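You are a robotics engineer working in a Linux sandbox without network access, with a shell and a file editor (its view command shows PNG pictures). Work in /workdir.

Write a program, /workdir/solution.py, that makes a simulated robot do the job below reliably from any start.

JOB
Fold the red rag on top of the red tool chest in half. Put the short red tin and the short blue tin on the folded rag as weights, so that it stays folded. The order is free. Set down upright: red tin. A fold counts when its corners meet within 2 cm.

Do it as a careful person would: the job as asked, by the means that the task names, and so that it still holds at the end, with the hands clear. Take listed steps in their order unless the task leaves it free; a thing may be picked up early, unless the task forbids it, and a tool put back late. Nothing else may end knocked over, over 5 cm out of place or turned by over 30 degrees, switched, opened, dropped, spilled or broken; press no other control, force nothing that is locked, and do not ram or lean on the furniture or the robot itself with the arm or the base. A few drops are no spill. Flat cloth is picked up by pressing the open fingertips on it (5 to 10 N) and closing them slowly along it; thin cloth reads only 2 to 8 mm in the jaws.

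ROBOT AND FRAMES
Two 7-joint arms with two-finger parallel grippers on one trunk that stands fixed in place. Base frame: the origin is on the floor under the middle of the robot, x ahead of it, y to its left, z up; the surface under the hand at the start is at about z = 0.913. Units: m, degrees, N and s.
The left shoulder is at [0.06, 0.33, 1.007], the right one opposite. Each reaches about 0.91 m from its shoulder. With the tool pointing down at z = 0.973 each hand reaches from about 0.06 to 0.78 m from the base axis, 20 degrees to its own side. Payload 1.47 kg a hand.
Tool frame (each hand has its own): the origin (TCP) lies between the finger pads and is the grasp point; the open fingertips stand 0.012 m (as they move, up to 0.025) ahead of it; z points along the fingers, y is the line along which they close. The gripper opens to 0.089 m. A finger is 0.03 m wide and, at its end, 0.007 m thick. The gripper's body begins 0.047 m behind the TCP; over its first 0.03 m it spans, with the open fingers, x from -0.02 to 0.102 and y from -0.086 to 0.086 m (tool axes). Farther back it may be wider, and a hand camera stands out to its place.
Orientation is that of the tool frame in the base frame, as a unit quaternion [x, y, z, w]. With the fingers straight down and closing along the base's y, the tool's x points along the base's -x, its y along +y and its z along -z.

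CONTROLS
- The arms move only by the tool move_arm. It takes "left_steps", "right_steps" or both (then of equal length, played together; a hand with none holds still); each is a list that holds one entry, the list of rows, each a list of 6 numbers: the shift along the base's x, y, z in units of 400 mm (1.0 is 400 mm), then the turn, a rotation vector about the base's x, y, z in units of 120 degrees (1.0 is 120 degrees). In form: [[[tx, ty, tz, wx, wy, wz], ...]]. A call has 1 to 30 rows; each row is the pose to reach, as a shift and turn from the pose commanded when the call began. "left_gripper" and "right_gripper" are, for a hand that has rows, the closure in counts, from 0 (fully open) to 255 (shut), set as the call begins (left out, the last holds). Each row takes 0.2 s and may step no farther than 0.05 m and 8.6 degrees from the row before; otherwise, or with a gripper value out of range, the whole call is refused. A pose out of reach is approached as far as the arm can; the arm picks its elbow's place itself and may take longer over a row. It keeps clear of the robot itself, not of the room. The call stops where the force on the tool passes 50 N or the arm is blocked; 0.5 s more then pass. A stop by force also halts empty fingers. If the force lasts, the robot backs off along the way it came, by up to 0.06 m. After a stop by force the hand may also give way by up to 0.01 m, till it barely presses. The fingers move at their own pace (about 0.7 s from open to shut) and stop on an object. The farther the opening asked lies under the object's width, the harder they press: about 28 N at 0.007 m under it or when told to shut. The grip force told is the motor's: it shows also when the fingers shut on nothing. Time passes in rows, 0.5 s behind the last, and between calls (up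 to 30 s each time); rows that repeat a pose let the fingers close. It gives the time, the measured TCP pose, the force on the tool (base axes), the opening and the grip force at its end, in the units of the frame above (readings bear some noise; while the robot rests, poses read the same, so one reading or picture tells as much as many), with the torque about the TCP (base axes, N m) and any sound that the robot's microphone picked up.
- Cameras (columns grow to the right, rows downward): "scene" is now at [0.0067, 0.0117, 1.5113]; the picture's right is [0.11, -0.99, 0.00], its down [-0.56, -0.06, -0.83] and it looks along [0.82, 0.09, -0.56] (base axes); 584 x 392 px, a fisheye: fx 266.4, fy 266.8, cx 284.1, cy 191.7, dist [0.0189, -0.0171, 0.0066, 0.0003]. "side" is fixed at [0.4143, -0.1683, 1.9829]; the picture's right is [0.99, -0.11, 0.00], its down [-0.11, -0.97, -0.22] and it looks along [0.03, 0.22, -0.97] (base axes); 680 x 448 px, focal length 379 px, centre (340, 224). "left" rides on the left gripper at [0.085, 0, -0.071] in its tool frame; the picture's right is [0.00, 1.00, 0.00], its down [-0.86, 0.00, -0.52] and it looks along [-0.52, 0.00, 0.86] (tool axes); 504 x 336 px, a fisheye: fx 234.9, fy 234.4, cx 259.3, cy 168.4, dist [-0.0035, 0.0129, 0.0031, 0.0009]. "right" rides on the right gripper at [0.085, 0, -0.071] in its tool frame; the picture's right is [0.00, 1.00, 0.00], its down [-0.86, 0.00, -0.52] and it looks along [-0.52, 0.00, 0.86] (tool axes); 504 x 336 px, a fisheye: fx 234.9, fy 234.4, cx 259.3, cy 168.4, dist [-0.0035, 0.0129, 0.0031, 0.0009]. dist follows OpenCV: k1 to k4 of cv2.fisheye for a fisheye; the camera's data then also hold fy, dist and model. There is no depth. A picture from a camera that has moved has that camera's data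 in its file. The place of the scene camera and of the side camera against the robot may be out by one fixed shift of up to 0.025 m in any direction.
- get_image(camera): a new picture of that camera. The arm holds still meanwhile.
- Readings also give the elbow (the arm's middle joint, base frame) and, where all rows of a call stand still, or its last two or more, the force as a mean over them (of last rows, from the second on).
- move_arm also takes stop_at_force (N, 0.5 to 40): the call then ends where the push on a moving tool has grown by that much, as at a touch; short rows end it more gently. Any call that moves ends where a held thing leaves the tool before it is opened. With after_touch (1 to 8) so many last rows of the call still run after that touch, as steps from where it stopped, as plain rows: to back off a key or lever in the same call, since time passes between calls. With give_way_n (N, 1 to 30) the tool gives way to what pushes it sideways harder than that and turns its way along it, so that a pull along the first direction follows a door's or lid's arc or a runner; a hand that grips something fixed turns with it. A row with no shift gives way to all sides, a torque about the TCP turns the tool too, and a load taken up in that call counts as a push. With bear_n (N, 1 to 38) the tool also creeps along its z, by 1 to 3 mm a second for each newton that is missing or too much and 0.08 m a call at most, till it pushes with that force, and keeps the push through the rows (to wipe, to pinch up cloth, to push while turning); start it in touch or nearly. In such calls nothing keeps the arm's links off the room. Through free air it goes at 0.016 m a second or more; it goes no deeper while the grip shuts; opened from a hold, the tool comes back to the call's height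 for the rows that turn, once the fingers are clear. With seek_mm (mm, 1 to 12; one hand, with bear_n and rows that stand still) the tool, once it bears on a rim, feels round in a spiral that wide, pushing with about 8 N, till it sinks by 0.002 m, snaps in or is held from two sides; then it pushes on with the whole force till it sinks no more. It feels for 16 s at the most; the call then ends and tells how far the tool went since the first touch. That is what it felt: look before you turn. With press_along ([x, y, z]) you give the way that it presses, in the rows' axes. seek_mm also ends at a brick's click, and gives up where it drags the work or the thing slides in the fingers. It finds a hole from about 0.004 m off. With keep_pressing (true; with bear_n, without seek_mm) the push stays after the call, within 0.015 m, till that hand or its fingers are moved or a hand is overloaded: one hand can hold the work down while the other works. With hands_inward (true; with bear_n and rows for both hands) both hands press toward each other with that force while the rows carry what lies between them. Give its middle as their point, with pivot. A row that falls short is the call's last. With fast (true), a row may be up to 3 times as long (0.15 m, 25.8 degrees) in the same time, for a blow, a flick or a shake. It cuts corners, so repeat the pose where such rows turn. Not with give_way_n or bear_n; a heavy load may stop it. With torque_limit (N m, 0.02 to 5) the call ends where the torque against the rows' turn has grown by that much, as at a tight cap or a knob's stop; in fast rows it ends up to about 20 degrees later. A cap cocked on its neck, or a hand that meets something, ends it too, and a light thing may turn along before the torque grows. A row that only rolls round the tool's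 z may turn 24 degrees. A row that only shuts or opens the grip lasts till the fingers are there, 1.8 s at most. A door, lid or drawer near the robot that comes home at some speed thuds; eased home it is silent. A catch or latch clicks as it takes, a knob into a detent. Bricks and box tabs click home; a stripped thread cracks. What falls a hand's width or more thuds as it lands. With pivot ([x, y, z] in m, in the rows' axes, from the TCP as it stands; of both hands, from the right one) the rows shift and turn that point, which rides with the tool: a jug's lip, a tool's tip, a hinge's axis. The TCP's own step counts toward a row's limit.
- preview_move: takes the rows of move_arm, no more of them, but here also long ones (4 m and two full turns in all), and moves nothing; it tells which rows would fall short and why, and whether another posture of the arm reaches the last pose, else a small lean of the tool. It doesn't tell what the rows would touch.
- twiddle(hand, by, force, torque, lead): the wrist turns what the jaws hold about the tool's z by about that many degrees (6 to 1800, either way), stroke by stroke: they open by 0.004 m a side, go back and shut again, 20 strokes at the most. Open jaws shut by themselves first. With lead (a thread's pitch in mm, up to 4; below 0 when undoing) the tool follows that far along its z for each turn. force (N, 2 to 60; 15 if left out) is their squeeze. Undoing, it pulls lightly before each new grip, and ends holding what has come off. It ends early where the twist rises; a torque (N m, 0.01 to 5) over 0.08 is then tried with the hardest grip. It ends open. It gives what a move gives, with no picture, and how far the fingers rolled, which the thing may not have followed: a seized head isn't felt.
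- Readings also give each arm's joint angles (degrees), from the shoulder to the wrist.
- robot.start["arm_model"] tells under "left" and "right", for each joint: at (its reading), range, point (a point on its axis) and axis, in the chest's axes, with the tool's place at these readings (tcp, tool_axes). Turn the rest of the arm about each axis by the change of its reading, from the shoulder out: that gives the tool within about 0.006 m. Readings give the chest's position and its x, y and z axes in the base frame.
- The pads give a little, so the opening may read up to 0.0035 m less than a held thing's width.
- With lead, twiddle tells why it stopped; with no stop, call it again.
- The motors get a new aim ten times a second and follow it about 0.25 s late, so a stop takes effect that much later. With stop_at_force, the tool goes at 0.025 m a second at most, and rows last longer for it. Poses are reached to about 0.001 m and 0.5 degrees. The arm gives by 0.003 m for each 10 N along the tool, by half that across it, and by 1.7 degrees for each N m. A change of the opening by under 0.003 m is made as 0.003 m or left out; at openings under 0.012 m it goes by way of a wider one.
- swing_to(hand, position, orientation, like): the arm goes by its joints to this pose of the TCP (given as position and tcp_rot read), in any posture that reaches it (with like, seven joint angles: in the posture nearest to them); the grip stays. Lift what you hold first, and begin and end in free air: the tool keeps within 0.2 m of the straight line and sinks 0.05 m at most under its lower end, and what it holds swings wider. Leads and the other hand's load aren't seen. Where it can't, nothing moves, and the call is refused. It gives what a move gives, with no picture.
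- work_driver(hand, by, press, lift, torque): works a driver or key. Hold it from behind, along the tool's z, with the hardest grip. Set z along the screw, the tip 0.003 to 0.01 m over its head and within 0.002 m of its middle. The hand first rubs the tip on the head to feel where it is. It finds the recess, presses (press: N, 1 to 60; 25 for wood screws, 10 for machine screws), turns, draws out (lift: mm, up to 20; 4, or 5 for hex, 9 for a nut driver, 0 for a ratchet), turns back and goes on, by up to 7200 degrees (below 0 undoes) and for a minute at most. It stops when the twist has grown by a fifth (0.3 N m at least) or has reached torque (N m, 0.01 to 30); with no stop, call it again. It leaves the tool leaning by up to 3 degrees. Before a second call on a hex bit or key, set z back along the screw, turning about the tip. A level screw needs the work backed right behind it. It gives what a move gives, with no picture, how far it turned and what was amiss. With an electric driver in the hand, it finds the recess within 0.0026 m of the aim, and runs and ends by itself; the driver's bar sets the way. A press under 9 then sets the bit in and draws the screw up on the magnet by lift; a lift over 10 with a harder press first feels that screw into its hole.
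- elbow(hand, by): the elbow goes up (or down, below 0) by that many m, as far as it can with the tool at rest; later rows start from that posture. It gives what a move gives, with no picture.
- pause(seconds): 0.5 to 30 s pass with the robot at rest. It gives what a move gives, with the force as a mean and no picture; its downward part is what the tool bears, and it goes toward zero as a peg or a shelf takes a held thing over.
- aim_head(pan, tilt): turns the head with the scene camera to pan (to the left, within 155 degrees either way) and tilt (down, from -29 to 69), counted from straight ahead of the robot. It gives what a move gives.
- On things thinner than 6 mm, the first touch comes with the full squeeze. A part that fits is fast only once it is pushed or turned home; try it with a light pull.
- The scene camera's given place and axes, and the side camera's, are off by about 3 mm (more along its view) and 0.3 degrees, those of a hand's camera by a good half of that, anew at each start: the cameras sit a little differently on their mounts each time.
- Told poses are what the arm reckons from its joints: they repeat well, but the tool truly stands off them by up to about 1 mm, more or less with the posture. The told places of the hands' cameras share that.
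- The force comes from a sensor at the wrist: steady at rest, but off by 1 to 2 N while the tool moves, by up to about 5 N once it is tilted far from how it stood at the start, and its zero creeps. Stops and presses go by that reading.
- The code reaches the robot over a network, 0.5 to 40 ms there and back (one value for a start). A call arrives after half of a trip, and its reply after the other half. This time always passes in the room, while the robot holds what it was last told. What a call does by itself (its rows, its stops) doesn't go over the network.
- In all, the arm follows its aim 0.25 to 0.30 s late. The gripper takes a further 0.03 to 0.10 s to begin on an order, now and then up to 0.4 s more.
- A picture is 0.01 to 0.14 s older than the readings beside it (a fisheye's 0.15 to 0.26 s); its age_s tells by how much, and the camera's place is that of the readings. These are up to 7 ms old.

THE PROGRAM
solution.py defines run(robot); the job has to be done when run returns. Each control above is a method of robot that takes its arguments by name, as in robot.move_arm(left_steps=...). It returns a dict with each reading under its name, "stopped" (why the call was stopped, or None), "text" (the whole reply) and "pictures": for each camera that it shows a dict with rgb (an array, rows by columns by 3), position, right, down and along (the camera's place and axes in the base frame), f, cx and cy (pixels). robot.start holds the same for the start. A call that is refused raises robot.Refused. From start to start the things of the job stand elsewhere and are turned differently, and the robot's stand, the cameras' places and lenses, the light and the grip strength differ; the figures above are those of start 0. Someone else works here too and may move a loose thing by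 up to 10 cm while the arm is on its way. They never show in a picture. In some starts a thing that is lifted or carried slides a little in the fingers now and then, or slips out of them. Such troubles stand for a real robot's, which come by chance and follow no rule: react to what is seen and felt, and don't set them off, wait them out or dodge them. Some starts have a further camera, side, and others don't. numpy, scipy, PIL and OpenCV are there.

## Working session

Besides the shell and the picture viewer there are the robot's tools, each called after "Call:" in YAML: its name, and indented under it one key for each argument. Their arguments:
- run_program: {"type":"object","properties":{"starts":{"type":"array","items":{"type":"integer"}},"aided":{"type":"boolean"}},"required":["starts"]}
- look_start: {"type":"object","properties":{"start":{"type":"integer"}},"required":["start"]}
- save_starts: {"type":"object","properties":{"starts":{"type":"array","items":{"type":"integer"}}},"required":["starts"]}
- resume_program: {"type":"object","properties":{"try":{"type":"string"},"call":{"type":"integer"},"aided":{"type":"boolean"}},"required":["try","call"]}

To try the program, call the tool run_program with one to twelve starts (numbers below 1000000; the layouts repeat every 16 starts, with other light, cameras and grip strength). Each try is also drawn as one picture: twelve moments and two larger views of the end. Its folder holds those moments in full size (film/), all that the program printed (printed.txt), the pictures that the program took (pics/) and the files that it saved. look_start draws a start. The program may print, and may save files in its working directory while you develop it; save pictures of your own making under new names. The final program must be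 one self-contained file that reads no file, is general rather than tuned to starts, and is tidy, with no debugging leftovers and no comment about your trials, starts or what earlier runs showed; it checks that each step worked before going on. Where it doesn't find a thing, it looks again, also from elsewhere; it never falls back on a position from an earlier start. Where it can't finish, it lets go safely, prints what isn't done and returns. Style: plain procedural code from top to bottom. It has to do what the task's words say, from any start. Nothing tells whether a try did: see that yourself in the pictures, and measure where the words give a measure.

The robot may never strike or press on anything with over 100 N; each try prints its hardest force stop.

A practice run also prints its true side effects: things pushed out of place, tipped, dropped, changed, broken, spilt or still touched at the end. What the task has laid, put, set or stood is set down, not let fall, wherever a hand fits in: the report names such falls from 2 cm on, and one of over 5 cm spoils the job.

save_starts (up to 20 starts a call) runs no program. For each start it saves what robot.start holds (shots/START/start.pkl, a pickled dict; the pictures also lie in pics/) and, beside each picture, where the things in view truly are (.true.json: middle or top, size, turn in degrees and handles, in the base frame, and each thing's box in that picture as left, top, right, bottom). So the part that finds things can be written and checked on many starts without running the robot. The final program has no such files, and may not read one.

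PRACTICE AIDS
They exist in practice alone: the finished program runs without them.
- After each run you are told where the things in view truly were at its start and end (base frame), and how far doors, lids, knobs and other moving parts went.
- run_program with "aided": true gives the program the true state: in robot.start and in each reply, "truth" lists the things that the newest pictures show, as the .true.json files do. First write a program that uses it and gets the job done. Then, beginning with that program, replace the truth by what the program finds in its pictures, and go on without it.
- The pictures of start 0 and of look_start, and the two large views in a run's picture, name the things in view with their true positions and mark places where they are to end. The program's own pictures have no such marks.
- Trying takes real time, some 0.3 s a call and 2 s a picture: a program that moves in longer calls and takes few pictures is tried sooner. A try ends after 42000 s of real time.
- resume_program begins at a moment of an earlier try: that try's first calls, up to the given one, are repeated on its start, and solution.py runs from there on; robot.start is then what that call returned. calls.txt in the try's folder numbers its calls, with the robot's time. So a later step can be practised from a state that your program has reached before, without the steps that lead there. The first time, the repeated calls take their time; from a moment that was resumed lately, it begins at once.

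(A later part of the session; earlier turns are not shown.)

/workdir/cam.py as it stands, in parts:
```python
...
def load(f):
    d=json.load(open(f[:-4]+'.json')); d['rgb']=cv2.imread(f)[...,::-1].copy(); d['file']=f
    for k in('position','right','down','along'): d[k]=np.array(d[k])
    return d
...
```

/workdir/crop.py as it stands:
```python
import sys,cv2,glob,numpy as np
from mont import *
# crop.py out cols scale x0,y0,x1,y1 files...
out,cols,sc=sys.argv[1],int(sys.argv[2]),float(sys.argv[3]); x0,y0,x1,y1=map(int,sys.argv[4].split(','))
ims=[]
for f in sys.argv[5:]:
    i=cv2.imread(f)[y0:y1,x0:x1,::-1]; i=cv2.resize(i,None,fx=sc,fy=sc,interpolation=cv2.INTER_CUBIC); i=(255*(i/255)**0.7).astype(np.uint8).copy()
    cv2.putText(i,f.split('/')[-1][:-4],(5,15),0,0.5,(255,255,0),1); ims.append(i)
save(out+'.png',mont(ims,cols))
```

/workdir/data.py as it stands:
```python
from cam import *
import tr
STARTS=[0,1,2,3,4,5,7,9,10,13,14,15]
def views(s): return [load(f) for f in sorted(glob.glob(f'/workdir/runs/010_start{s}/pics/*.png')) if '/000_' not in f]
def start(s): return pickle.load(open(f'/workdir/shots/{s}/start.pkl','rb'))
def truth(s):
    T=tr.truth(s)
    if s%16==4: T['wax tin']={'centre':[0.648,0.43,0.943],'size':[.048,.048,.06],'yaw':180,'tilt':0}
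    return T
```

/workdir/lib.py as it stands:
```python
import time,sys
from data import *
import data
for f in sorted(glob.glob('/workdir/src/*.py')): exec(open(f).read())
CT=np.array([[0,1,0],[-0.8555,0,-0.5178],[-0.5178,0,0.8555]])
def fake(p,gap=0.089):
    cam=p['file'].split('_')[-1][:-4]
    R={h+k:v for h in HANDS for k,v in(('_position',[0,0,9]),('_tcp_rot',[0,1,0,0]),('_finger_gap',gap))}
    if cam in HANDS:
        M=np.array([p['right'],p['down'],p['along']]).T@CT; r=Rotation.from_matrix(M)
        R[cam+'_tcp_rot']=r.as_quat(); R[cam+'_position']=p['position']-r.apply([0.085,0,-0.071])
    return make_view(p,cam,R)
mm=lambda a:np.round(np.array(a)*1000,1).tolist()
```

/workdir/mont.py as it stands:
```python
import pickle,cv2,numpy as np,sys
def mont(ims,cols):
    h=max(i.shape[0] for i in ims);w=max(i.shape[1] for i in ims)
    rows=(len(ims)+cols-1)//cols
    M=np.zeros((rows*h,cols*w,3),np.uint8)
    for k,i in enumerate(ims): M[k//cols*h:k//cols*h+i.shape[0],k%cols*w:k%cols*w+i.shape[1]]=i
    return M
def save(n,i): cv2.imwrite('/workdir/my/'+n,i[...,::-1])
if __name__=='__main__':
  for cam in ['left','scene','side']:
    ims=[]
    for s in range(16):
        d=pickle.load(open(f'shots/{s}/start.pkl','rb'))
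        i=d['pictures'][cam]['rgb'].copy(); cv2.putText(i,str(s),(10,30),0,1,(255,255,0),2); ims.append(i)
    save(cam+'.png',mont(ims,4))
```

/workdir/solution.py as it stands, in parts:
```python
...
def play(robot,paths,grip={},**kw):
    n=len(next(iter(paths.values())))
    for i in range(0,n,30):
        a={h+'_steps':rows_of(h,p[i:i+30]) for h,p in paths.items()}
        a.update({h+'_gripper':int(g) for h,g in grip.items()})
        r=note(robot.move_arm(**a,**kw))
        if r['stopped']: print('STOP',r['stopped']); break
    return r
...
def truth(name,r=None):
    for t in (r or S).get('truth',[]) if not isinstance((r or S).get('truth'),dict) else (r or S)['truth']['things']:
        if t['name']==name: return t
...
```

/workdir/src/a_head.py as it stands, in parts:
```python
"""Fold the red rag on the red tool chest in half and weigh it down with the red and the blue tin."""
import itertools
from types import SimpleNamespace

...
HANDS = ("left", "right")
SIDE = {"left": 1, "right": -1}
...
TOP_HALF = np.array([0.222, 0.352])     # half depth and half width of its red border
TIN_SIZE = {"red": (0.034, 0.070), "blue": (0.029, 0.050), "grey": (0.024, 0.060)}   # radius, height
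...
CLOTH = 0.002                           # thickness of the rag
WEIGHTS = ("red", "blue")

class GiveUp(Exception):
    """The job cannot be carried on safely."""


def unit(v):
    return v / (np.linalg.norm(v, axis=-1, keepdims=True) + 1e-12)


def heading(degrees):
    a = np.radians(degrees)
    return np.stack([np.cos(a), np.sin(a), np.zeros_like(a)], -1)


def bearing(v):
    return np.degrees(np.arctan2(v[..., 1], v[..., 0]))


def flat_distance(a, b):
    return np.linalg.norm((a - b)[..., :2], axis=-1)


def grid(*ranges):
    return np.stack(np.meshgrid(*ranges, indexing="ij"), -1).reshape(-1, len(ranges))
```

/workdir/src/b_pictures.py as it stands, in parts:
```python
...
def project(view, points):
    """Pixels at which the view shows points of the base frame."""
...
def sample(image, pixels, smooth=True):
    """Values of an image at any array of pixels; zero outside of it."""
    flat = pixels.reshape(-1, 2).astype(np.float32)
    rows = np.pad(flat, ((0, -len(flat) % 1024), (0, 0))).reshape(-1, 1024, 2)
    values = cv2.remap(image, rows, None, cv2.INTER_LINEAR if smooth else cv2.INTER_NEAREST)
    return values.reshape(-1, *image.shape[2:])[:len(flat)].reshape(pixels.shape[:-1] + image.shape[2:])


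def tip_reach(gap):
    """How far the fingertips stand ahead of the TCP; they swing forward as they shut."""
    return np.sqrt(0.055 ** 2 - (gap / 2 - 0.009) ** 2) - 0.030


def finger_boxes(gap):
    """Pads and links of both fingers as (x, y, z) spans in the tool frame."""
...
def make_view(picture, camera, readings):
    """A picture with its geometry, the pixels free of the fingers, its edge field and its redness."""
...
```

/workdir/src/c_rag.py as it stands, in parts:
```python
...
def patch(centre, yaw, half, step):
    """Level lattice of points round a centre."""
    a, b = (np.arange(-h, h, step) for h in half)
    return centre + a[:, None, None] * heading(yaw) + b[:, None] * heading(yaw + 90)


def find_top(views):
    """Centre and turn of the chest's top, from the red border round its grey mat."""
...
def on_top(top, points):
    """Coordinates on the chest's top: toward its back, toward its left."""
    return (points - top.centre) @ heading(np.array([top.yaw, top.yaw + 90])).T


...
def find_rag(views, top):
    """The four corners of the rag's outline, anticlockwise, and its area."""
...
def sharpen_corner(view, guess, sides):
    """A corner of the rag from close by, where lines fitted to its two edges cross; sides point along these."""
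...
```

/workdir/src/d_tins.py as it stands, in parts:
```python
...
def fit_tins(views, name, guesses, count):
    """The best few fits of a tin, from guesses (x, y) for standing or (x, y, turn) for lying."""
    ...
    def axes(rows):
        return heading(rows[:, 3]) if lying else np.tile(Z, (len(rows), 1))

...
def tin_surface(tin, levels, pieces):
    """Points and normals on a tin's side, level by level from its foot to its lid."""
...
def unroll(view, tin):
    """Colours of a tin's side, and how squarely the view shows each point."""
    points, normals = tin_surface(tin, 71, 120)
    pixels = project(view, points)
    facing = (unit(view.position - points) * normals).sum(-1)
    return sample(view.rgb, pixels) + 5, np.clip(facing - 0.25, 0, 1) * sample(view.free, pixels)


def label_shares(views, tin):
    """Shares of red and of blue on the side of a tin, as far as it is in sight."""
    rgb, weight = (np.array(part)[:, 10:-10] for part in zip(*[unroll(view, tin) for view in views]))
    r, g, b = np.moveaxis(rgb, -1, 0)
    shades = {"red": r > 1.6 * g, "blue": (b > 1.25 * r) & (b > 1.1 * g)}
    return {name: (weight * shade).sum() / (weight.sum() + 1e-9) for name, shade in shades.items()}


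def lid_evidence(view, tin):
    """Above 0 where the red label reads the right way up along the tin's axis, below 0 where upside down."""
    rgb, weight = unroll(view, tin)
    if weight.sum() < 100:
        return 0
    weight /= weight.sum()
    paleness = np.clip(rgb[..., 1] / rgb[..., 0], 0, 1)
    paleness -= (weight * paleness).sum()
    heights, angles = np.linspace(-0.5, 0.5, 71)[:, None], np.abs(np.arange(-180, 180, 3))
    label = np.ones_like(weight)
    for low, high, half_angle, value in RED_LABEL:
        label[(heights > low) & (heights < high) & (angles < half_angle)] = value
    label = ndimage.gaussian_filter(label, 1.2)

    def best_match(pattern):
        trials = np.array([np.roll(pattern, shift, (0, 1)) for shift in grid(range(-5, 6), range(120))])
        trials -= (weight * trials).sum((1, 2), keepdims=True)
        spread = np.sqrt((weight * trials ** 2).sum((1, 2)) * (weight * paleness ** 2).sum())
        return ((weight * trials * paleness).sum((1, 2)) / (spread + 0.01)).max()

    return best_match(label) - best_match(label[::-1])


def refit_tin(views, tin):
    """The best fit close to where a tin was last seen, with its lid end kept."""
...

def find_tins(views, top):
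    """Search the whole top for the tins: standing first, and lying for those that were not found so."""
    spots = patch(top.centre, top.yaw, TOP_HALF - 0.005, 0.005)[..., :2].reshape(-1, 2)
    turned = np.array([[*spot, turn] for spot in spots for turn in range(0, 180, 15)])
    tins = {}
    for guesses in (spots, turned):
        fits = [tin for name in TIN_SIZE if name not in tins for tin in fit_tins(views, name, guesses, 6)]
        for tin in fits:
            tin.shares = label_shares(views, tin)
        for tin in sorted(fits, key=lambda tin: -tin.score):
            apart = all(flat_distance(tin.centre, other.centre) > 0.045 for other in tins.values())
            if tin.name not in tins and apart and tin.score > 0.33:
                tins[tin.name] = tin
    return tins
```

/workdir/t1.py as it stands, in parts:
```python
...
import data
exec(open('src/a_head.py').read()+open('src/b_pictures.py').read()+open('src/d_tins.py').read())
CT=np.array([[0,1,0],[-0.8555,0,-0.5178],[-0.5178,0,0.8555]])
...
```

```bash
cd /workdir && python3 - <<'E'
s=open('src/d_tins.py').read()
s=s[:s.index('def find_tins')]+'''def find_tins(views, top):
    """Search the whole top for the tins: standing first, and lying for a weight that was not found so."""
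    standing = patch(top.centre, top.yaw, TOP_HALF - 0.005, 0.005)[..., :2].reshape(-1, 2)
    lying = np.array([[*spot, turn] for spot in standing for turn in range(0, 180, 15)])
    tins = {}
    for guesses, names, enough in ((standing, TIN_SIZE, 0.37), (lying, WEIGHTS, 0.44)):
        fits = [tin for name in names if name not in tins for tin in fit_tins(views, name, guesses, 6)]
        for tin in fits:
            tin.score += 0.3 * min(label_share(views, tin), 0.3)
        for tin in sorted(fits, key=lambda tin: -tin.score):
            apart = all(flat_distance(tin.centre, other.centre) > 0.045 for other in tins.values())
            if tin.name not in tins and apart and tin.score > enough:
                tins[tin.name] = tin
    return tins


def blank_out(view, tins):
    """Take the tins out of what the view shows of the top."""
    for tin in tins:
        points = tin_surface(tin, 2, 24)[0].reshape(-1, 3)
        if unit(tin.centre - view.position) @ view.axes[2] > 0.2:
            pixels = project(view, tin.centre + 1.12 * (points - tin.centre))
            cv2.fillConvexPoly(view.free, cv2.convexHull(pixels.round().astype(np.int32)), 0)
'''
a=s.index('def label_shares'); b=s.index('def lid_evidence')
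s=s[:a]+'''def label_share(views, tin):
    """Share of a tin's side, as far as it is in sight, that has the colour by which it is named."""
    rgb, weight = (np.array(part)[:, 10:-10] for part in zip(*[unroll(view, tin) for view in views]))
    r, g, b = np.moveaxis(rgb, -1, 0)
    red, blue = r > 1.6 * g, (b > 1.2 * r) & (b > 1.08 * g)
    return (weight * {"red": red, "blue": blue, "grey": 0.15 * ~(red | blue)}[tin.name]).sum() / (weight.sum() + 1e-9)


'''+s[b:]
open('src/d_tins.py','w').write(s)
s=open('src/a_head.py').read()
s=s.replace('''class GiveUp(Exception):
    """The job cannot be carried on safely."""''','''class Setback(Exception):
    """A step did not work; the job goes on from a fresh look."""''').replace("import itertools\n","")
s=s.replace('''
TOP_Z =''','''SHOULDER = {hand: np.array([0.06, SIDE[hand] * 0.33, 1.007]) for hand in HANDS}
PARKED = {hand: np.array([0.33, SIDE[hand] * 0.36, 1.17, SIDE[hand] * 35, 0, 0]) for hand in HANDS}
DOWN = Rotation.from_quat([0, 1, 0, 0])
OPEN = 0.089

TOP_Z =''')
open('src/a_head.py','w').write(s)
E
cat > src/e_arms.py <<'E'
# ---------------------------------------------------------------- moving the arms
# A pose is (x, y, z, yaw, lean, roll). At zero angles the fingers point down and the camera is on the robot's side;
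# lean tips the fingers toward the yaw's heading and roll to its left. Yaw is not wrapped: it follows the wrist.

def axes_of(poses):
    """The tool's axes, as columns, at any array of poses."""
    turns = Rotation.from_euler("ZYX", poses[..., 3:].reshape(-1, 3) * [1, -1, 1], degrees=True) * DOWN
    return turns.as_matrix().reshape(*poses.shape[:-1], 3, 3)


def pointing_at(point, distance, yaw, lean=0, roll=0):
    """The pose that has a point this far ahead of its TCP."""
    pose = np.array([*point, yaw, lean, roll], float)
    return shifted(pose, -distance * axes_of(pose)[:, 2])


def shifted(poses, shifts):
    return poses + np.concatenate([shifts, np.zeros_like(shifts)], -1)


def wrist_yaw(hand, point, twist):
    """The yaw of a hand at a point when its wrist is this far, 0 to 360 degrees, from its first stop."""
    return bearing(point - SHOULDER[hand]) + SIDE[hand] * twist


def nearest_turn(yaw, reference):
    return yaw + 360 * np.round((reference - yaw) / 360)


def pose_of(job, hand):
    position = np.array(job.now[hand + "_position"])
    yaw, pitch, roll = (Rotation.from_quat(job.now[hand + "_tcp_rot"]) * DOWN.inv()).as_euler("ZYX", degrees=True)
    yaw = nearest_turn(yaw, wrist_yaw(hand, position, job.now[hand + "_joint angles"][6] + 180))
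    return np.array([*position, yaw, -pitch, roll])


def steps_to(job, hand, poses):
    """Poses as the rows of a call."""
    here = pose_of(job, hand)
    turns = Rotation.from_matrix(axes_of(poses) @ axes_of(here).T).as_rotvec(degrees=True)
    for k in range(1, len(turns)):
        if np.linalg.norm(turns[k] - turns[k - 1]) > 180:
            turns[k] -= 360 * unit(turns[k])
    return {hand + "_steps": [np.hstack([(poses[:, :3] - here[:3]) / 0.4, turns / 120]).tolist()]}


def play(job, rows, gap=None, **options):
    """Run rows of poses for one or both hands; returns why they were stopped, or None."""
    count = len(next(iter(rows.values())))
    for part in np.array_split(np.arange(count), -(-count // 30)):
        for hand in rows:
            options.update(steps_to(job, hand, rows[hand][part]))
            if gap is not None:
                options[hand + "_gripper"] = int(round(255 * (1 - gap / OPEN)))
        job.now.update(job.robot.move_arm(**options))
        if job.now["stopped"]:
            break
    return job.now["stopped"]


def glide(job, paths, speed=0.2, **options):
    """Go through waypoints, easing in and out; returns why the move was stopped, or None."""
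    tracks = {hand: np.vstack([pose_of(job, hand), path]) for hand, path in paths.items()}
    legs = np.diff(list(tracks.values()), axis=1)
    rows = np.maximum(np.linalg.norm(legs[..., :3], axis=-1) / (0.2 * speed), np.abs(legs[..., 3:]).sum(-1) / 7.5)
    clock = np.cumsum([0, *rows.max(0) + 1e-6])
    pace = np.array([0.4, 0.8, *np.ones(int(clock[-1])), 0.8, 0.4, 0])
    times = np.cumsum(pace) / pace.sum() * clock[-1]
    return play(job, {hand: np.transpose([np.interp(times, clock, column) for column in track.T])
                      for hand, track in tracks.items()}, **options)


def move(job, paths, speed=0.2, **options):
    """Go through waypoints where nothing should be in the way."""
    stopped = glide(job, paths, speed, **options)
    if stopped:
        raise Setback(f"a move was stopped: {stopped}")


def hold_still(job, hands, rows, **options):
    return play(job, {hand: np.tile(pose_of(job, hand), (rows, 1)) for hand in hands}, **options)


def can_follow(job, hand, path):
    """Whether the arm could go through these waypoints from where it is."""
    track = np.vstack([pose_of(job, hand), path])
    clock = np.cumsum([0, *np.linalg.norm(np.diff(track, axis=0) * [1, 1, 1, 0.003, 0.003, 0.003], axis=1) + 1e-6])
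    times = np.union1d(clock, np.linspace(0, clock[-1], 31 - len(path)))[1:]
    rows = np.transpose([np.interp(times, clock, column) for column in track.T])
    return not any("fall short" in key for key in job.robot.preview_move(**steps_to(job, hand, rows)))


def reach_margin(hand, poses):
    """How much farther the arm could stretch at these poses."""
    ahead = axes_of(poses)[..., 2]
    wrist = poses[..., :3] - 0.247 * ahead - SHOULDER[hand]
    return 0.64 - np.hypot((wrist * ahead).sum(-1), np.linalg.norm(np.cross(wrist, ahead), axis=-1) - 0.076)


def hand_points(gap):
    """Points all over the fingers, the gripper's body, its camera and the wrist, in the tool frame."""
    boxes = [(box, 0.016) for box in finger_boxes(gap)] + [
        (((-0.03, 0.04), (-0.07, 0.07), (-0.08, -0.047)), 0.03),
        (((0.04, 0.102), (-0.03, 0.03), (-0.10, -0.047)), 0.03),
        (((-0.045, 0.045), (-0.05, 0.05), (-0.30, -0.08)), 0.05)]
    return np.vstack([grid(*[np.linspace(a, b, int(np.ceil((b - a) / step)) + 1) for a, b in box])
                      for box, step in boxes])


def room_at(job, hand, poses, points, but=None):
    """Least room that points riding on the tool have at each pose, or the arm's reach to spare if that is less."""
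    points = poses[..., None, :3] + points @ np.swapaxes(axes_of(poses), -1, -2)
    height, to_back = points[..., 2] - TOP_Z, TOP_HALF[0] - on_top(job.top, points)[..., 0]
    rooms = [height + 0.005, to_back + 0.02, np.maximum(WALL_TOOLS[0] - height, to_back - WALL_TOOLS[1])]
    for tin in job.tins.values():
        if tin.name != but:
            offset = points - tin.centre
            rooms.append(np.maximum(np.abs(offset @ tin.axis) - tin.height / 2,
                                    np.linalg.norm(np.cross(offset, tin.axis), axis=-1) - tin.radius))
    return np.minimum(np.min(rooms, axis=(0, -1)), reach_margin(hand, poses))
E
cat > src/f_look.py <<'E'
# ---------------------------------------------------------------- looking

def look(job, camera):
    return make_view(job.robot.get_image(camera=camera)["pictures"][camera], camera, job.now)


def locate_chest(job):
    """Find the chest's top with the hands' cameras, failing that from higher up and with the head's."""
    job.top = find_top([look(job, hand) for hand in HANDS])
    for pan in (0, 25, -25):
        if job.top is None:
            move(job, {hand: shifted(PARKED[hand], 0.06 * Z + (0.003 * pan - 0.15 * SIDE[hand]) * Y) for hand in HANDS})
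            job.now.update(job.robot.aim_head(pan=pan, tilt=50))
            job.top = find_top([look(job, hand) for hand in HANDS]) or find_top([look(job, "scene")])
    if job.top is None:
        raise Setback("the red tool chest was not found")


def survey(job):
    """Pass both cameras over the whole top and note the tins and the rag; look from other sides if one is missing."""
    for twist, lean in ((25, 20), (70, 10), (170, -15)):
        views = []
        for back, left in ((-0.11, 0.09), (0.11, 0.09), (0.11, -0.09), (-0.11, -0.09)):
            poses = {}
            for hand in HANDS:
                spot = job.top.centre + back * heading(job.top.yaw) + (left + 0.16 * SIDE[hand]) * heading(job.top.yaw + 90)
                pose = pointing_at(spot, 0.19, wrist_yaw(hand, spot, twist), lean if back > 0 else 0)
                while room_at(job, hand, pose, hand_points(OPEN)) < 0.015 and pose[0] > 0.3:
                    pose = shifted(pose, -0.01 * X)
                poses[hand] = pose
            move(job, poses, gap=OPEN)
            views += [look(job, hand) for hand in HANDS]
        job.tins = find_tins(views, job.top)
        for view in views:
            blank_out(view, job.tins.values())
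        job.rag = find_rag(views, job.top)
        unseen = [f"the {name} tin" for name in WEIGHTS if name not in job.tins] + ["the rag"] * (job.rag is None)
        if not unseen:
            return
    raise Setback(" and ".join(unseen) + " could not be found")


def find_lid_end(job, tin):
    """Look at the red tin's label from all round until its print tells which end is the lid."""
    hand = min(HANDS, key=lambda hand: flat_distance(SHOULDER[hand], tin.centre))
    evidence = 0
    for twist in range(20, 350, 45):
        poses = [pointing_at(tin.centre, 0.11, wrist_yaw(hand, tin.centre, twist), lean) for lean in (30, 20, 10)]
        for pose in poses:
            if room_at(job, hand, pose, hand_points(OPEN)) > 0.015 and can_follow(job, hand, [pose]):
                move(job, {hand: pose})
                view = look(job, hand)
                evidence += lid_evidence(view, refit_tin([view], tin))
                break
        if abs(evidence) > 0.07:
            break
    if evidence < -0.025:
        tin.axis = -tin.axis
E
cat > src/g_fold.py <<'E'
# ---------------------------------------------------------------- folding

def fold_rag(job):
    """Pinch up the two near corners and lay them on the two far ones."""
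    corners = job.rag.corners
    corners = np.roll(corners, -np.argmin((corners + np.roll(corners, -1, 0))[:, 0]), 0)
    near, far = dict(zip(HANDS, corners[[0, 1]])), dict(zip(HANDS, corners[[3, 2]]))
    onward = unit(corners[2] + corners[3] - corners[0] - corners[1])
    inward = {hand: SIDE[hand] * np.cross(onward, Z) for hand in HANDS}

    def tips_at(hand, point, lean=0):
        return pointing_at(point + 0.014 * inward[hand], tip_reach(0.01), bearing(onward) + 90 * SIDE[hand],
                           roll=-SIDE[hand] * lean)

    def arc(hand, shares):
        start, end = near[hand] + 0.0065 * onward, far[hand] - FLAP * onward + 0.013 * Z
        return np.array([tips_at(hand, start + s * (end - start) + min(0.25 * s, 0.2 * (1 - s), 0.09) * Z, 20 * s)
                         for s in shares])

    def check_pinch():
        if min(job.now[hand + "_finger_gap"] for hand in HANDS) < 0.0008:
            raise Setback("a corner of the rag is not in the fingers")

    move(job, {hand: tips_at(hand, near[hand] + 0.09 * Z) for hand in HANDS}, gap=OPEN)
    for hand in HANDS:
        corner = sharpen_corner(look(job, hand), near[hand], [onward, inward[hand]])
        if corner is None or flat_distance(corner, near[hand]) > 0.02:
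            raise Setback("the rag is no longer where it was")
        near[hand] = corner
    move(job, {hand: shifted(arc(hand, [0]), 0.005 * Z) for hand in HANDS}, 0.1, gap=0.033)
    hold_still(job, HANDS, 8, bear_n=7)
    hold_still(job, HANDS, 8, bear_n=7, gap=0)
    check_pinch()

    move(job, {hand: arc(hand, np.linspace(0, 0.85, 18)[1:]) for hand in HANDS}, 0.06)
    check_pinch()
    for hand in HANDS:
        corner = sharpen_corner(look(job, hand), far[hand], [-onward, inward[hand]])
        if corner is not None:
            far[hand] = corner
    move(job, {hand: arc(hand, [1]) for hand in HANDS}, 0.04)
    hold_still(job, HANDS, 2, gap=0.022)
    away = 0.04 * onward + np.array([0.025, 0.07])[:, None] * Z - np.array([0, 0.04])[:, None] * onward
    move(job, {hand: shifted(pose_of(job, hand), away) for hand in HANDS}, 0.04)
    for hand in HANDS:
        look(job, hand)
E
cat > src/h_carry.py <<'E'
# ---------------------------------------------------------------- moving the tins

def inside_rag(rag, point):
    """How far a point lies inside the rag's outline; below 0 outside of it."""
    return cv2.pointPolygonTest(np.float32(rag.corners[:, :2]), (float(point[0]), float(point[1])), True)


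def placed(tin, spot, axis):
    """The tin as it would rest on a spot with its lid this way."""
    lying = abs(axis[2]) < 0.5
    centre = spot + (tin.radius if lying else tin.height / 2) * Z
    return SimpleNamespace(**{**vars(tin), "centre": centre, "axis": axis, "lying": lying})


def spots_on_rag(job, tin):
    """Places on the middle line of the folded rag: on its right half, or on the half that the other weight leaves."""
    corners = job.rag.corners
    along = unit(max(corners[1:3] - corners[:2] + corners[2:] - corners[[3, 0]], key=np.linalg.norm))
    middle = corners.mean(0) + CLOTH * Z
    taken = [other.centre for other in job.tins.values() if other is not tin and inside_rag(job.rag, other.centre) > 0]
    along *= -np.sign(along @ (taken[0] - middle if taken else Y))
    spots = [middle + offset * along for offset in (0.06, 0.045, 0.09)]
    return [spot for spot in spots if all(flat_distance(spot, centre) > 0.08 for centre in taken)]


def free_spots(job, tin):
    """The roomiest places on the bare top, away from where the tin is now."""
    spots = patch(job.top.centre, job.top.yaw, TOP_HALF, 0.03).reshape(-1, 3)
    rooms = [(TOP_HALF - np.abs(on_top(job.top, spots))).min(1), [-inside_rag(job.rag, spot) for spot in spots],
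             2 * flat_distance(spots, tin.centre)]
    rooms += [flat_distance(spots, other.centre) - other.radius for other in job.tins.values() if other is not tin]
    room = np.min(rooms, 0)
    return [spots[k] for k in np.argsort(-room)[:4] if room[k] > 0.055]


def opening_for(tin):
    return min(OPEN, 2 * tin.radius + 0.022)


def grips(job, hand, tin):
    """Poses that hold a tin across its round side, the room each has, and the tin's axis in the tool frame."""
    if tin.lying:
        yaws = nearest_turn(bearing(tin.axis) + np.array([0, 180]), wrist_yaw(hand, tin.centre, 180))
    else:
        yaws = wrist_yaw(hand, tin.centre, np.arange(15, 346, 10))
    poses = np.array([pointing_at(tin.centre, 0.01, yaw, lean) for yaw in yaws for lean in range(-65, 36, 5)])
    points = hand_points(opening_for(tin))
    room = np.minimum(*[room_at(job, hand, shifted(poses, lift * Z), points, tin.name) for lift in (0, HOVER)])
    return poses[room > 0.004], room[room > 0.004], tin.axis @ axes_of(poses)[room > 0.004]


def low_path(job, hand, tin, pick, place):
    """Waypoints that carry the tin low over the top, round or else over what is in the way."""
    rims = (tin_surface(tin, 2, 16)[0].reshape(-1, 3) - pick[:3]) @ axes_of(pick)
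    points = np.vstack([hand_points(2 * tin.radius), rims])
    shares = np.linspace(0, 1, 17)[:, None]
    lifts = np.arange(CARRY, 0.13, 0.015)
    best, least = None, np.inf
    for bow in (0, 0.04, -0.04, 0.08, -0.08, 0.12, -0.12):
        aside = bow * np.sin(np.pi * shares) * unit(np.cross(Z, place[:3] - pick[:3]))
        level = shifted(pick + shares * (place - pick), aside)
        clear = np.array([room_at(job, hand, shifted(level, lift * Z), points, tin.name) for lift in lifts])
        lift = ndimage.maximum_filter1d(lifts[np.minimum(clear, 0.014).argmax(0)], 3)
        path = shifted(level, lift[:, None] * Z)
        room = room_at(job, hand, path, points, tin.name).min()
        cost = lift.mean() + 0.05 * abs(bow) - 3 * min(room, 0.014)
        if room > 0.003 and cost < least and (np.abs(on_top(job.top, path[:, :3])) < TOP_HALF).all():
            best, least = path, cost
    return best


def plan_transfer(job, tin, goals):
    """The roomiest way for one hand to take a tin to one of the goals, or None."""
    options = []
    for hand in HANDS:
        picks, pick_room, pick_hold = grips(job, hand, tin)
        for rank, goal in enumerate(goals if len(picks) else []):
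            places, place_room, place_hold = grips(job, hand, goal)
            for i, k in np.argwhere(pick_hold @ place_hold.T > 0.999):
                room = min(pick_room[i], 0.02) + min(place_room[k], 0.02)
                effort = abs(picks[i, 4]) + abs(places[k, 4]) + 0.2 * abs(picks[i, 3] - places[k, 3]) + 30 * rank
                options.append(SimpleNamespace(tin=tin, hand=hand, pick=picks[i], place=places[k],
                                               merit=room - 0.00005 * effort))
    refused = []
    for plan in sorted(options, key=lambda plan: -plan.merit):
        angles = np.concatenate([plan.pick[3:5], plan.place[3:5]]) * [1, 5, 1, 5]
        if len(refused) < 25 and all(np.abs(angles - other).max() > 22 for other in refused):
            plan.path = low_path(job, plan.hand, tin, plan.pick, plan.place)
            if plan.path is not None and can_follow(job, plan.hand, [
                    shifted(plan.pick, HOVER * Z), plan.pick, *plan.path[::2], plan.place, shifted(plan.place, HOVER * Z)]):
                return plan
            refused.append(angles)
    return None


def transfer(job, plan):
    """Pick a tin up, carry it and set it down by touch."""
    hand, tin = plan.hand, plan.tin

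    def check_grip():
        if abs(job.now[hand + "_finger_gap"] - 2 * tin.radius) > 0.006:
            raise Setback(f"the {tin.name} tin is not in the fingers")

    move(job, {hand: shifted(plan.pick, HOVER * Z)}, gap=opening_for(tin))
    seen = refit_tin([look(job, hand)], tin)
    if seen.score < 0.33 or flat_distance(seen.centre, tin.centre) > 0.012:
        raise Setback(f"the {tin.name} tin is no longer where it was")
    move(job, {hand: shifted(plan.pick, seen.centre - tin.centre)}, stop_at_force=5)
    hold_still(job, [hand], 4, gap=2 * tin.radius - 0.012)
    check_grip()
    move(job, {hand: plan.path}, 0.12)
    check_grip()
    if not glide(job, {hand: shifted(plan.place, -0.012 * Z)}, 0.015, stop_at_force=4):
        raise Setback(f"the {tin.name} tin did not touch down")
    hold_still(job, [hand], 4, gap=opening_for(tin))
    move(job, {hand: shifted(plan.place, HOVER * Z)}, 0.08)
E
cat > src/i_run.py <<'E'
# ---------------------------------------------------------------- the job

def is_folded(rag):
    sides = np.sort(flat_distance(rag.corners, np.roll(rag.corners, 1, 0)))
    return sides[1] < 0.6 * sides[2]


def is_weight(job, tin):
    return tin.axis[2] > 0.9 and inside_rag(job.rag, tin.centre) > tin.radius


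def move_a_tin(job, tins, onto_rag):
    """Make the best transfer there is: onto the rag, else upright onto the bare top, else lying for a new grip."""
    stages = [lambda tin: [placed(tin, spot, Z) for spot in spots_on_rag(job, tin)],
              lambda tin: [placed(tin, spot, Z) for spot in free_spots(job, tin)],
              lambda tin: [placed(tin, spot, heading(yaw)) for spot in free_spots(job, tin) for yaw in (210, 130)]]
    for goals in stages[0 if onto_rag else 1:]:
        plans = [plan for plan in (plan_transfer(job, tin, goals(tin)) for tin in tins) if plan]
        if plans:
            return transfer(job, max(plans, key=lambda plan: plan.merit))
    raise Setback("there is no safe way to move the " + " or the ".join(tin.name for tin in tins) + " tin")


def let_go(job):
    """Lower what a hand still holds until it rests, open the fingers and lift the hands clear."""
    for hand in HANDS:
        pose, gap = pose_of(job, hand), job.now[hand + "_finger_gap"]
        if job.now[hand + "_grip_force"] > 5 and gap > 0.0008:
            glide(job, {hand: shifted(pose, (TOP_Z + 0.025 - pose[2]) * Z)}, 0.02, stop_at_force=4)
        hold_still(job, [hand], 4, gap=min(OPEN, gap + 0.03))
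    for hand in HANDS:
        pose = pose_of(job, hand)
        glide(job, {hand: shifted(pose, max(0, TOP_Z + 0.125 - pose[2]) * Z)}, 0.08)


def run(robot):
    job = SimpleNamespace(robot=robot, now=dict(robot.start), top=None, rag=None, tins={})
    undone = ["fold the rag"] + [f"put the {name} tin on it" for name in WEIGHTS]
    lid_in_doubt = False
    for steps_left in range(STEPS, -1, -1):
        try:
            if job.top is None:
                locate_chest(job)
            survey(job)
            move(job, PARKED)
            red = job.tins["red"]
            if red.lying or lid_in_doubt:
                find_lid_end(job, red)
                move(job, PARKED)
                lid_in_doubt = red.axis[2] < 0.9
            folded = is_folded(job.rag)
            loose = [job.tins[name] for name in WEIGHTS if not (folded and is_weight(job, job.tins[name]))]
            undone = ["fold the rag"] * (not folded) + [f"put the {tin.name} tin on the rag" for tin in loose]
            if not undone or not steps_left:
                break
            if folded:
                move_a_tin(job, loose, onto_rag=True)
            else:
                fold_rag(job)
        except (Setback, robot.Refused) as trouble:
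            print("Setback:", trouble)
            let_go(job)
    glide(job, PARKED)
    print("Not done: " + ", ".join(undone) if undone else "Done: the rag is folded and both tins stand on it.")
E
sed -i 's/^WEIGHTS = \(.*\)/WEIGHTS = \1\nWALL_TOOLS = (0.35, 0.05)               # tools on the wall hang down to this height over the top, and this far in\nFLAP = 0.012                            # a released corner springs this far beyond the fingertips\nHOVER = 0.085                           # the hand waits this far above a grip\nCARRY = 0.03                            # a tin is carried this high\nSTEPS = 6/' src/a_head.py
cat > dev/dbg.py <<'E'


# ---- debugging only
import time as _time
_T = {}
def _mm(a): return np.round(np.array(a) * 1000).astype(int).tolist()
def _wrap(name, after=None, before=None):
    f = globals()[name]
    def g(*a, **k):
        if before: before(*a, **k)
        r = f(*a, **k)
        if after: after(r, *a, **k)
        return r
    globals()[name] = g
_NAMES = {'red': 'paste tin', 'blue': 'tips tin', 'grey': 'wax tin'}
_LOG = []
class _Spy:
    def __init__(s, r): s.r = r; s.start = r.start; s.Refused = r.Refused
    def __getattr__(s, n):
        def f(**k):
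            r = getattr(s.r, n)(**k)
            if n == 'get_image':
                for t in r.get('truth') or []: _T[t['name']] = t
            _LOG.append((n, {a: b for a, b in k.items() if 'steps' not in a}, {a: b for a, b in r.items() if a != 'pictures'}))
            return r
        return f
def _note(*a):
    with open('debug.txt', 'a') as f: print(len(_LOG), *a, file=f)
def _fold():
    if 'shop rag' not in _T: return ''
    c = np.array(_T['shop rag']['own_corners']); v = unit((c[0] - c[3]) * [1, 1, 0]); B = np.array([np.cross(v, Z), v, Z])
    return f"fold L{_mm(B @ (c[1] - c[0]))} R{_mm(B @ (c[2] - c[3]))} top {_T['shop rag'].get('top_z')}"
def _sv(r, job):
    _note('survey', *[f"{n}{'~' * t.lying} {t.score:.2f} {_mm(t.centre[:2] - (_T[_NAMES[n]]['centre'][:2] if _NAMES[n] in _T else 0))}" for n, t in job.tins.items()],
          'sides', _mm(flat_distance(job.rag.corners, np.roll(job.rag.corners, 1, 0))), f'{job.rag.area:.4f}', _fold())
_wrap('survey', _sv)
def _sc(r, view, guess, sides):
    if r is None: return _note('corner None')
    c = np.array(_T['shop rag']['own_corners']) if 'shop rag' in _T else np.array([guess] * 4)
    c = c[[1, 2]] if sides[0][0] > 0 else c[[0, 3]]
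    _note('corner err(in,in)', _mm(np.array(sides) @ (r - c[flat_distance(c, r).argmin()])), 'from guess', _mm(np.array(sides) @ (r - guess)))
_wrap('sharpen_corner', _sc)
_wrap('refit_tin', lambda r, views, tin: _note('refit', tin.name, f'{r.score:.2f}', _mm((r.centre - tin.centre)[:2])))
_wrap('lid_evidence', lambda r, view, tin: _note('lid', np.round(tin.axis, 2), f'{r:.3f}'))
_wrap('can_follow', lambda r, job, hand, path: r or _note('preview no', hand, np.round(path[0], 2), np.round(path[-1], 2), _LOG[-1][2]['text'][:200].replace('\n', ' ')))
_wrap('transfer', before=lambda job, p: _note('transfer', p.tin.name, p.hand, np.round(p.pick[:5], 3).tolist(), np.round(p.place[:5], 3).tolist(), f'merit {p.merit:.3f} lift', _mm(p.path[:, 2].max() - p.pick[2])))
_wrap('play', lambda r, job, rows, **k: r and _note('stop', r[:90], *[(h, job.now[h + '_position'], job.now[h + '_force'], job.now[h + '_finger_gap']) for h in rows]))
_run = run
def run(robot):
    import pickle
    try: _run(_Spy(robot))
    finally:
        _note('end', _fold()); pickle.dump(_LOG, open('log.pkl', 'wb'))
E
cat > mk.sh <<'E'
#!/bin/bash
# mk.sh [extra dev files]
cd /workdir; python3 - "$@" <<'P'
import sys,glob
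s='\n\n'.join(open(f).read() for f in sorted(glob.glob('src/*.py')))
open('solution.py','w').write(s+''.join(open('dev/'+a).read() for a in sys.argv[1:]))
P
E
chmod +x mk.sh; ./mk.sh dbg.py
cat > t7.py <<'E'
from lib import *
can_follow=lambda *a:True
for s in range(16):
    T=truth(s); job=SimpleNamespace(top=SimpleNamespace(centre=np.array(T["mechanic's chest top"]['top']),yaw=0.),tins={})
    for k,n in(('red','paste tin'),('blue','tips tin'),('grey','wax tin')):
        if n not in T: print('no',n); continue
        ly=T[n]['tilt']>45
        job.tins[k]=SimpleNamespace(name=k,radius=TIN_SIZE[k][0],height=TIN_SIZE[k][1],lying=ly,centre=np.array(T[n]['centre']),axis=heading(T[n]['yaw']-90) if ly else Z)
    c=np.array(T['shop rag']['own_corners']); c[1]=(c[0]+c[1])/2; c[2]=(c[2]+c[3])/2; job.rag=SimpleNamespace(corners=c)
    out=[];t0=time.time()
    def transfer(job,p):
        out.append(f"{p.tin.name} {p.hand[0]} yaw {p.pick[3]:.0f}>{p.place[3]:.0f} lean {p.pick[4]:.0f}>{p.place[4]:.0f} m{p.merit:.3f} lift {mm(p.path[:,2].max()-p.pick[2])}")
        R=axes_of(p.place)@axes_of(p.pick).T; p.tin.centre=p.place[:3]+R@(p.tin.centre-p.pick[:3]); p.tin.axis=R@p.tin.axis; p.tin.lying=abs(p.tin.axis[2])<.5
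    for _ in range(5):
        loose=[job.tins[n] for n in WEIGHTS if n in job.tins and not is_weight(job,job.tins[n])]
        if not loose: break
        try: move_a_tin(job,loose,True)
        except Setback as e: out.append(str(e)); break
    print(s,' | '.join(out),round(time.time()-t0))
E
python3 t7.py
```

```text
Traceback (most recent call last):
  File "/workdir/t7.py", line 17, in <module>
    try: move_a_tin(job,loose,True)
         ~~~~~~~~~~^^^^^^^^^^^^^^^^
  File "<string>", line 18, in move_a_tin
  File "<string>", line 18, in <genexpr>
  File "<string>", line 89, in plan_transfer
  File "<string>", line 86, in can_follow
  File "<string>", line 31, in pose_of
AttributeError: 'types.SimpleNamespace' object has no attribute 'now'
```

```bash
cd /workdir && sed -i 's/^from lib import \*/exec(open("lib.py").read())/' t7.py && python3 t7.py
```

```text
0 red l yaw 144>141 lean -20>-20 m0.038 lift 33.0 | blue l yaw 299>297 lean 5>5 m0.039 lift 33.0 2
1 red l yaw 121>118 lean -30>-30 m0.037 lift 33.0 | blue l yaw 348>314 lean 25>25 m0.033 lift 45.4 2
2 red l yaw 142>141 lean -20>-20 m0.038 lift 33.0 | blue l yaw 325>317 lean 5>5 m0.039 lift 33.0 3
3 there is no safe way to move the red or the blue tin 1
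4 red l yaw 157>154 lean -15>-15 m0.038 lift 33.0 | blue l yaw 9>-8 lean 25>25 m0.033 lift 33.0 2
5 red l yaw 111>108 lean -15>-15 m0.038 lift 33.0 | blue l yaw 244>245 lean 0>0 m0.040 lift 33.0 3
no wax tin
6 blue l yaw 124>124 lean -15>-15 m0.038 lift 33.0 | red l yaw 9>12 lean 0>0 m0.040 lift 33.0 2
7 red l yaw 114>118 lean -30>-30 m0.037 lift 33.0 | blue l yaw 2>-6 lean 20>20 m0.037 lift 33.0 2
8 blue l yaw 7>8 lean 15>15 m0.038 lift 33.0 | red l yaw 7>5 lean 0>0 m0.040 lift 33.0 3
9 red r yaw -101>-96 lean -5>-5 m0.039 lift 33.0 | blue l yaw 172>154 lean -10>-10 m0.039 lift 33.0 2
10 red l yaw 97>102 lean -10>-10 m0.039 lift 33.0 | blue l yaw 10>-10 lean 15>15 m0.038 lift 33.0 3
no wax tin
11 red r yaw -1>4 lean 5>5 m0.039 lift 33.0 | blue l yaw 94>94 lean -10>-10 m0.039 lift 33.0 2
12 red r yaw -98>-96 lean -5>-5 m0.039 lift 33.0 | blue l yaw 94>94 lean -10>-10 m0.039 lift 33.0 3
13 red l yaw 141>141 lean -20>-20 m0.038 lift 33.0 | blue l yaw 254>257 lean 5>5 m0.039 lift 33.0 2
14 red l yaw -0>-2 lean 15>15 m0.038 lift 33.0 | blue l yaw 242>245 lean 0>0 m0.040 lift 33.0 3
15 red l yaw 138>134 lean -15>-15 m0.038 lift 33.0 | blue l yaw 12>-8 lean 20>20 m0.037 lift 33.0 2
```

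```bash
cd /workdir && cat > t8.py <<'E'
exec(open("lib.py").read())
K={}
for s in range(22):
    T=truth(s); c=np.array(T["mechanic's chest top"]['top'])
    for n,t in T.items():
        if 'hex' in n: K.setdefault(n,set()).add((tuple(mm(np.array(t['centre'])-c)),tuple(t['size']),tuple(t['foot_top_z'])))
for k in sorted(K): print(k,K[k])
for s in (3,0,4,7):
    V=[fake(p) for p in views(s)[:9]]; c=np.array(truth(s)["mechanic's chest top"]['top'])
    res=[]
    ds=np.arange(0.22,0.34,0.004)
    for d in ds:
        P=c+d*X+np.arange(-0.1,0.35,0.002)[:,None,None]*Y+np.arange(0.0,0.15,0.002)[:,None]*Z
        I=[];W=[]
        for v in V:
            q=project(v,P); g=sample(np.log(v.rgb.mean(2)+10),q); w=ndimage.binary_erosion(sample(v.free,q)>0.9,iterations=8)
            g=ndimage.gaussian_filter(g,1)-ndimage.gaussian_filter(g,5); I.append(np.clip(g,-.04,.04)*w)
        I=np.array(I); res.append((I.sum(0)**2).sum()/(I**2).sum())
    print(s,ds[np.argmax(res)],np.round(res,1))
E
python3 t8.py; python3 crop.py a 2 4 120,0,380,150 runs/010_start3/pics/034_scene.png runs/010_start0/pics/000_scene.png runs/010_start4/pics/000_scene.png runs/007_start4/pics/012_scene.png
```

```text
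tee hex key {((190.0, -125.0, 485.0), (0.08, 0.016, 0.225), (1.285, 1.51)), ((190.0, -290.0, 482.0), (0.08, 0.016, 0.231), (1.279, 1.51)), ((190.0, 40.0, 488.0), (0.08, 0.016, 0.219), (1.291, 1.51))}
3 0.26 [1.8 1.8 1.8 1.9 2.  2.2 2.3 2.6 2.8 3.  3.1 3.1 2.9 2.6 2.4 2.2 2.  1.9
 1.8 1.7 1.6 1.5 1.5 1.4 1.4 1.4 1.4 1.3 1.3 1.3 1.3]
0 0.26 [2.  1.9 2.  2.1 2.3 2.5 2.7 3.  3.3 3.5 3.5 3.3 3.  2.7 2.4 2.2 2.  1.8
 1.7 1.6 1.5 1.4 1.4 1.4 1.3 1.3 1.3 1.3 1.2 1.2 1.2]
4 0.26 [1.8 1.8 1.9 2.  2.1 2.3 2.4 2.6 2.8 2.9 3.  2.9 2.8 2.5 2.3 2.1 1.9 1.8
 1.7 1.6 1.5 1.4 1.4 1.3 1.3 1.3 1.3 1.2 1.2 1.2 1.2]
7 0.26 [1.9 1.9 1.9 2.  2.1 2.3 2.5 2.7 3.  3.2 3.3 3.2 2.9 2.6 2.3 2.1 2.  1.8
 1.7 1.6 1.5 1.4 1.3 1.3 1.3 1.3 1.3 1.2 1.2 1.2 1.2]
```

View /workdir/my/a.png

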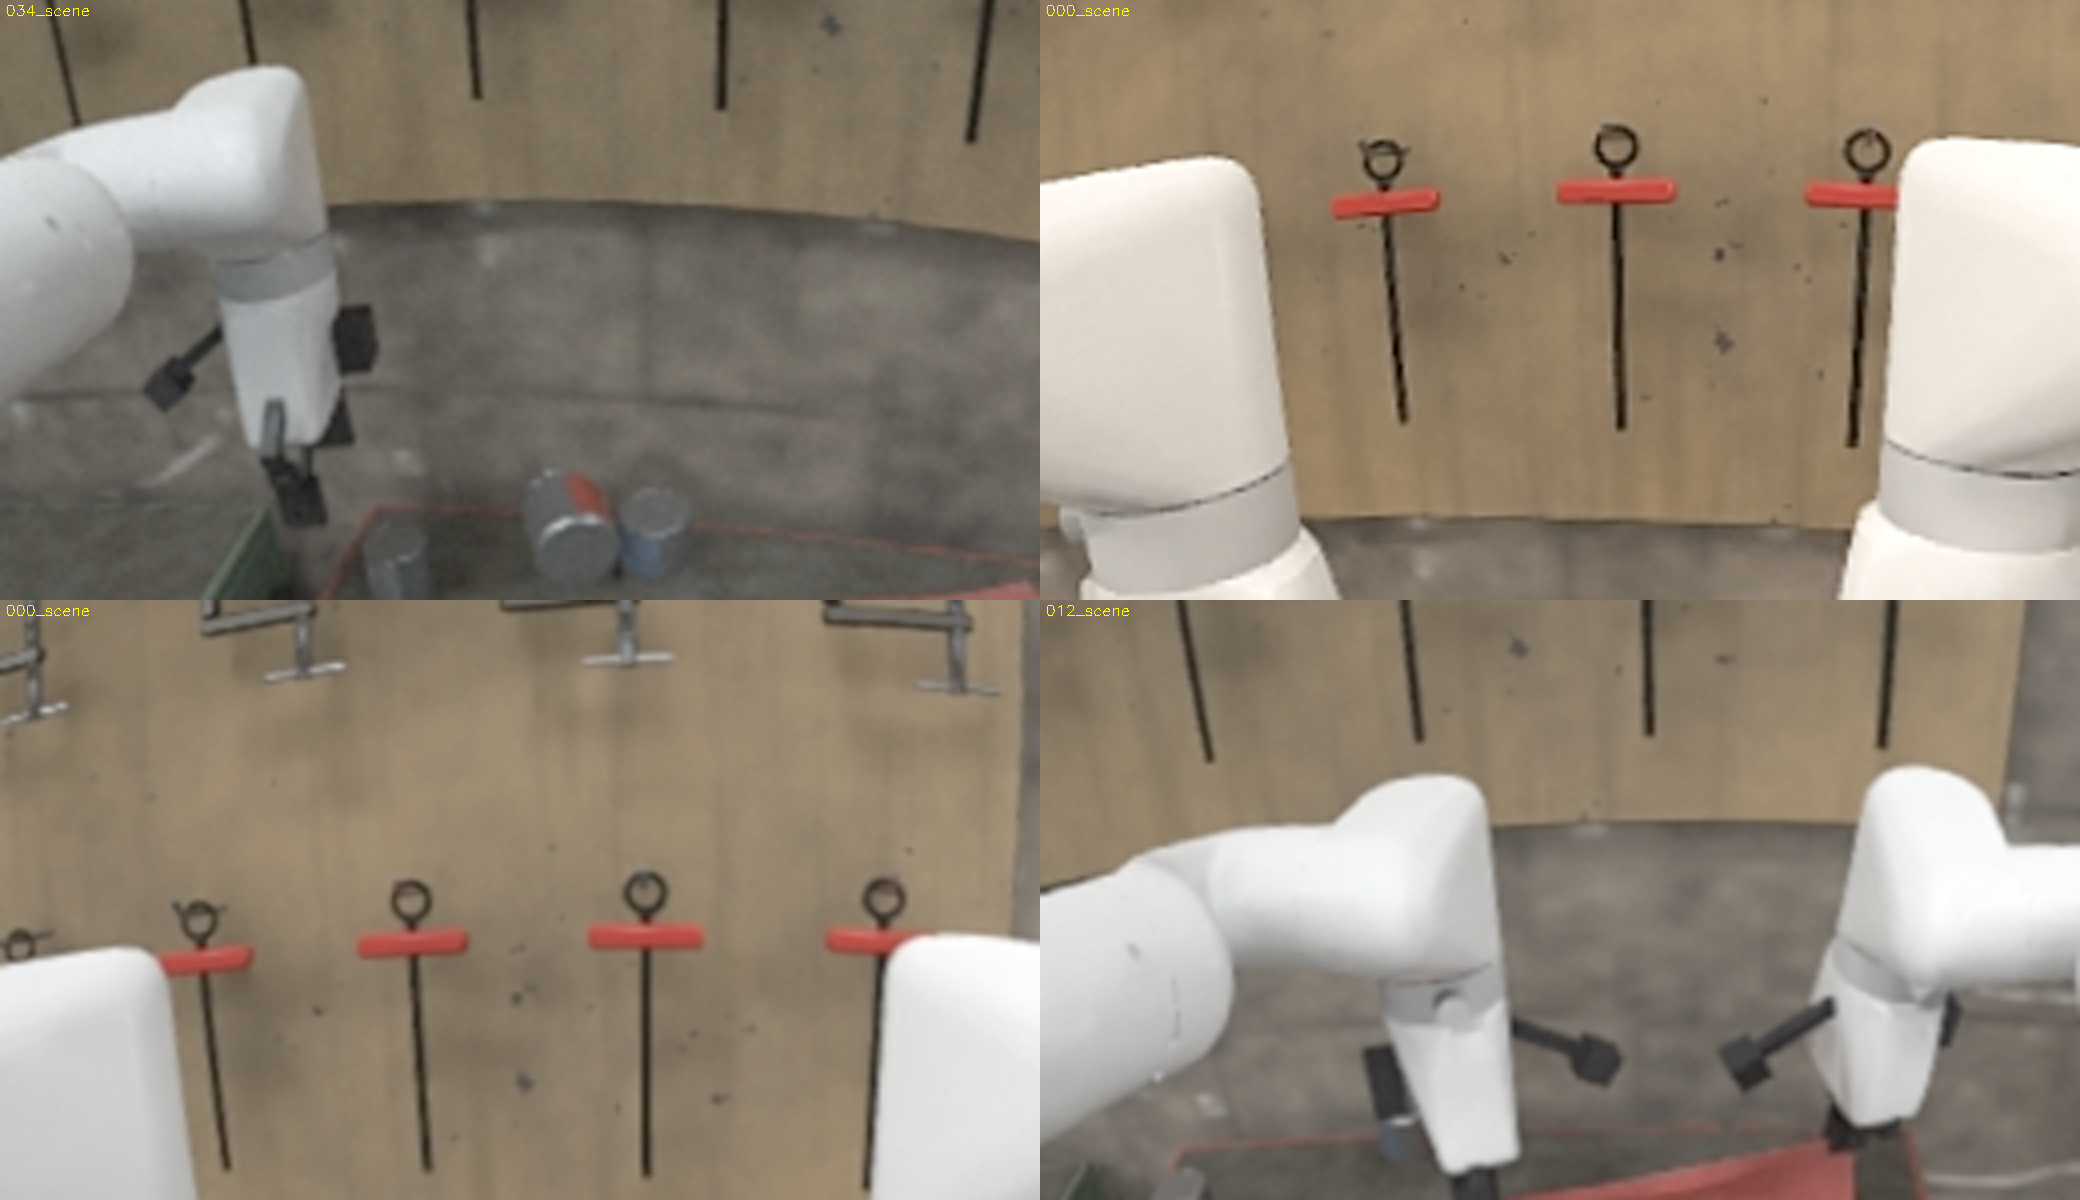

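```bash
cd /workdir && cat > t9.py <<'E'
exec(open("lib.py").read())
ims=[]
for sc,hs in(('runs/007_start4/pics/012_scene.png',['runs/007_start4/pics/010_left.png','runs/007_start4/pics/011_right.png']),('runs/010_start3/pics/034_scene.png',['runs/010_start3/pics/033_left.png'])):
    v=fake(load(sc)); im=cv2.resize(v.rgb.astype(np.uint8),None,fx=5,fy=5,interpolation=cv2.INTER_CUBIC)
    for h in hs:
        p=load(h); M=np.array([p['right'],p['down'],p['along']]).T@CT; o=p['position']-M@[0.085,0,-0.071]
        for z,r in((-0.047,.03),(-0.15,.04),(-0.247,.04),(-0.30,.01),(-0.28,.01)):
            for q in project(v,o+(r*heading(np.arange(0,360,10.))+z*Z)@M.T): cv2.circle(im,tuple(np.int32(q*5+2)),1,(0,0,255),-1)
        for q in project(v,o+grid([.07,.102],[-.015,.015],[-.095,-.06])@M.T): cv2.circle(im,tuple(np.int32(q*5+2)),2,(0,255,0),-1)
    ims.append(im[:800,600:1900])
save('a.png',np.hstack([ims[0],ims[1][:,:600]]))
E
python3 t9.py
```

```text
(no output)
```

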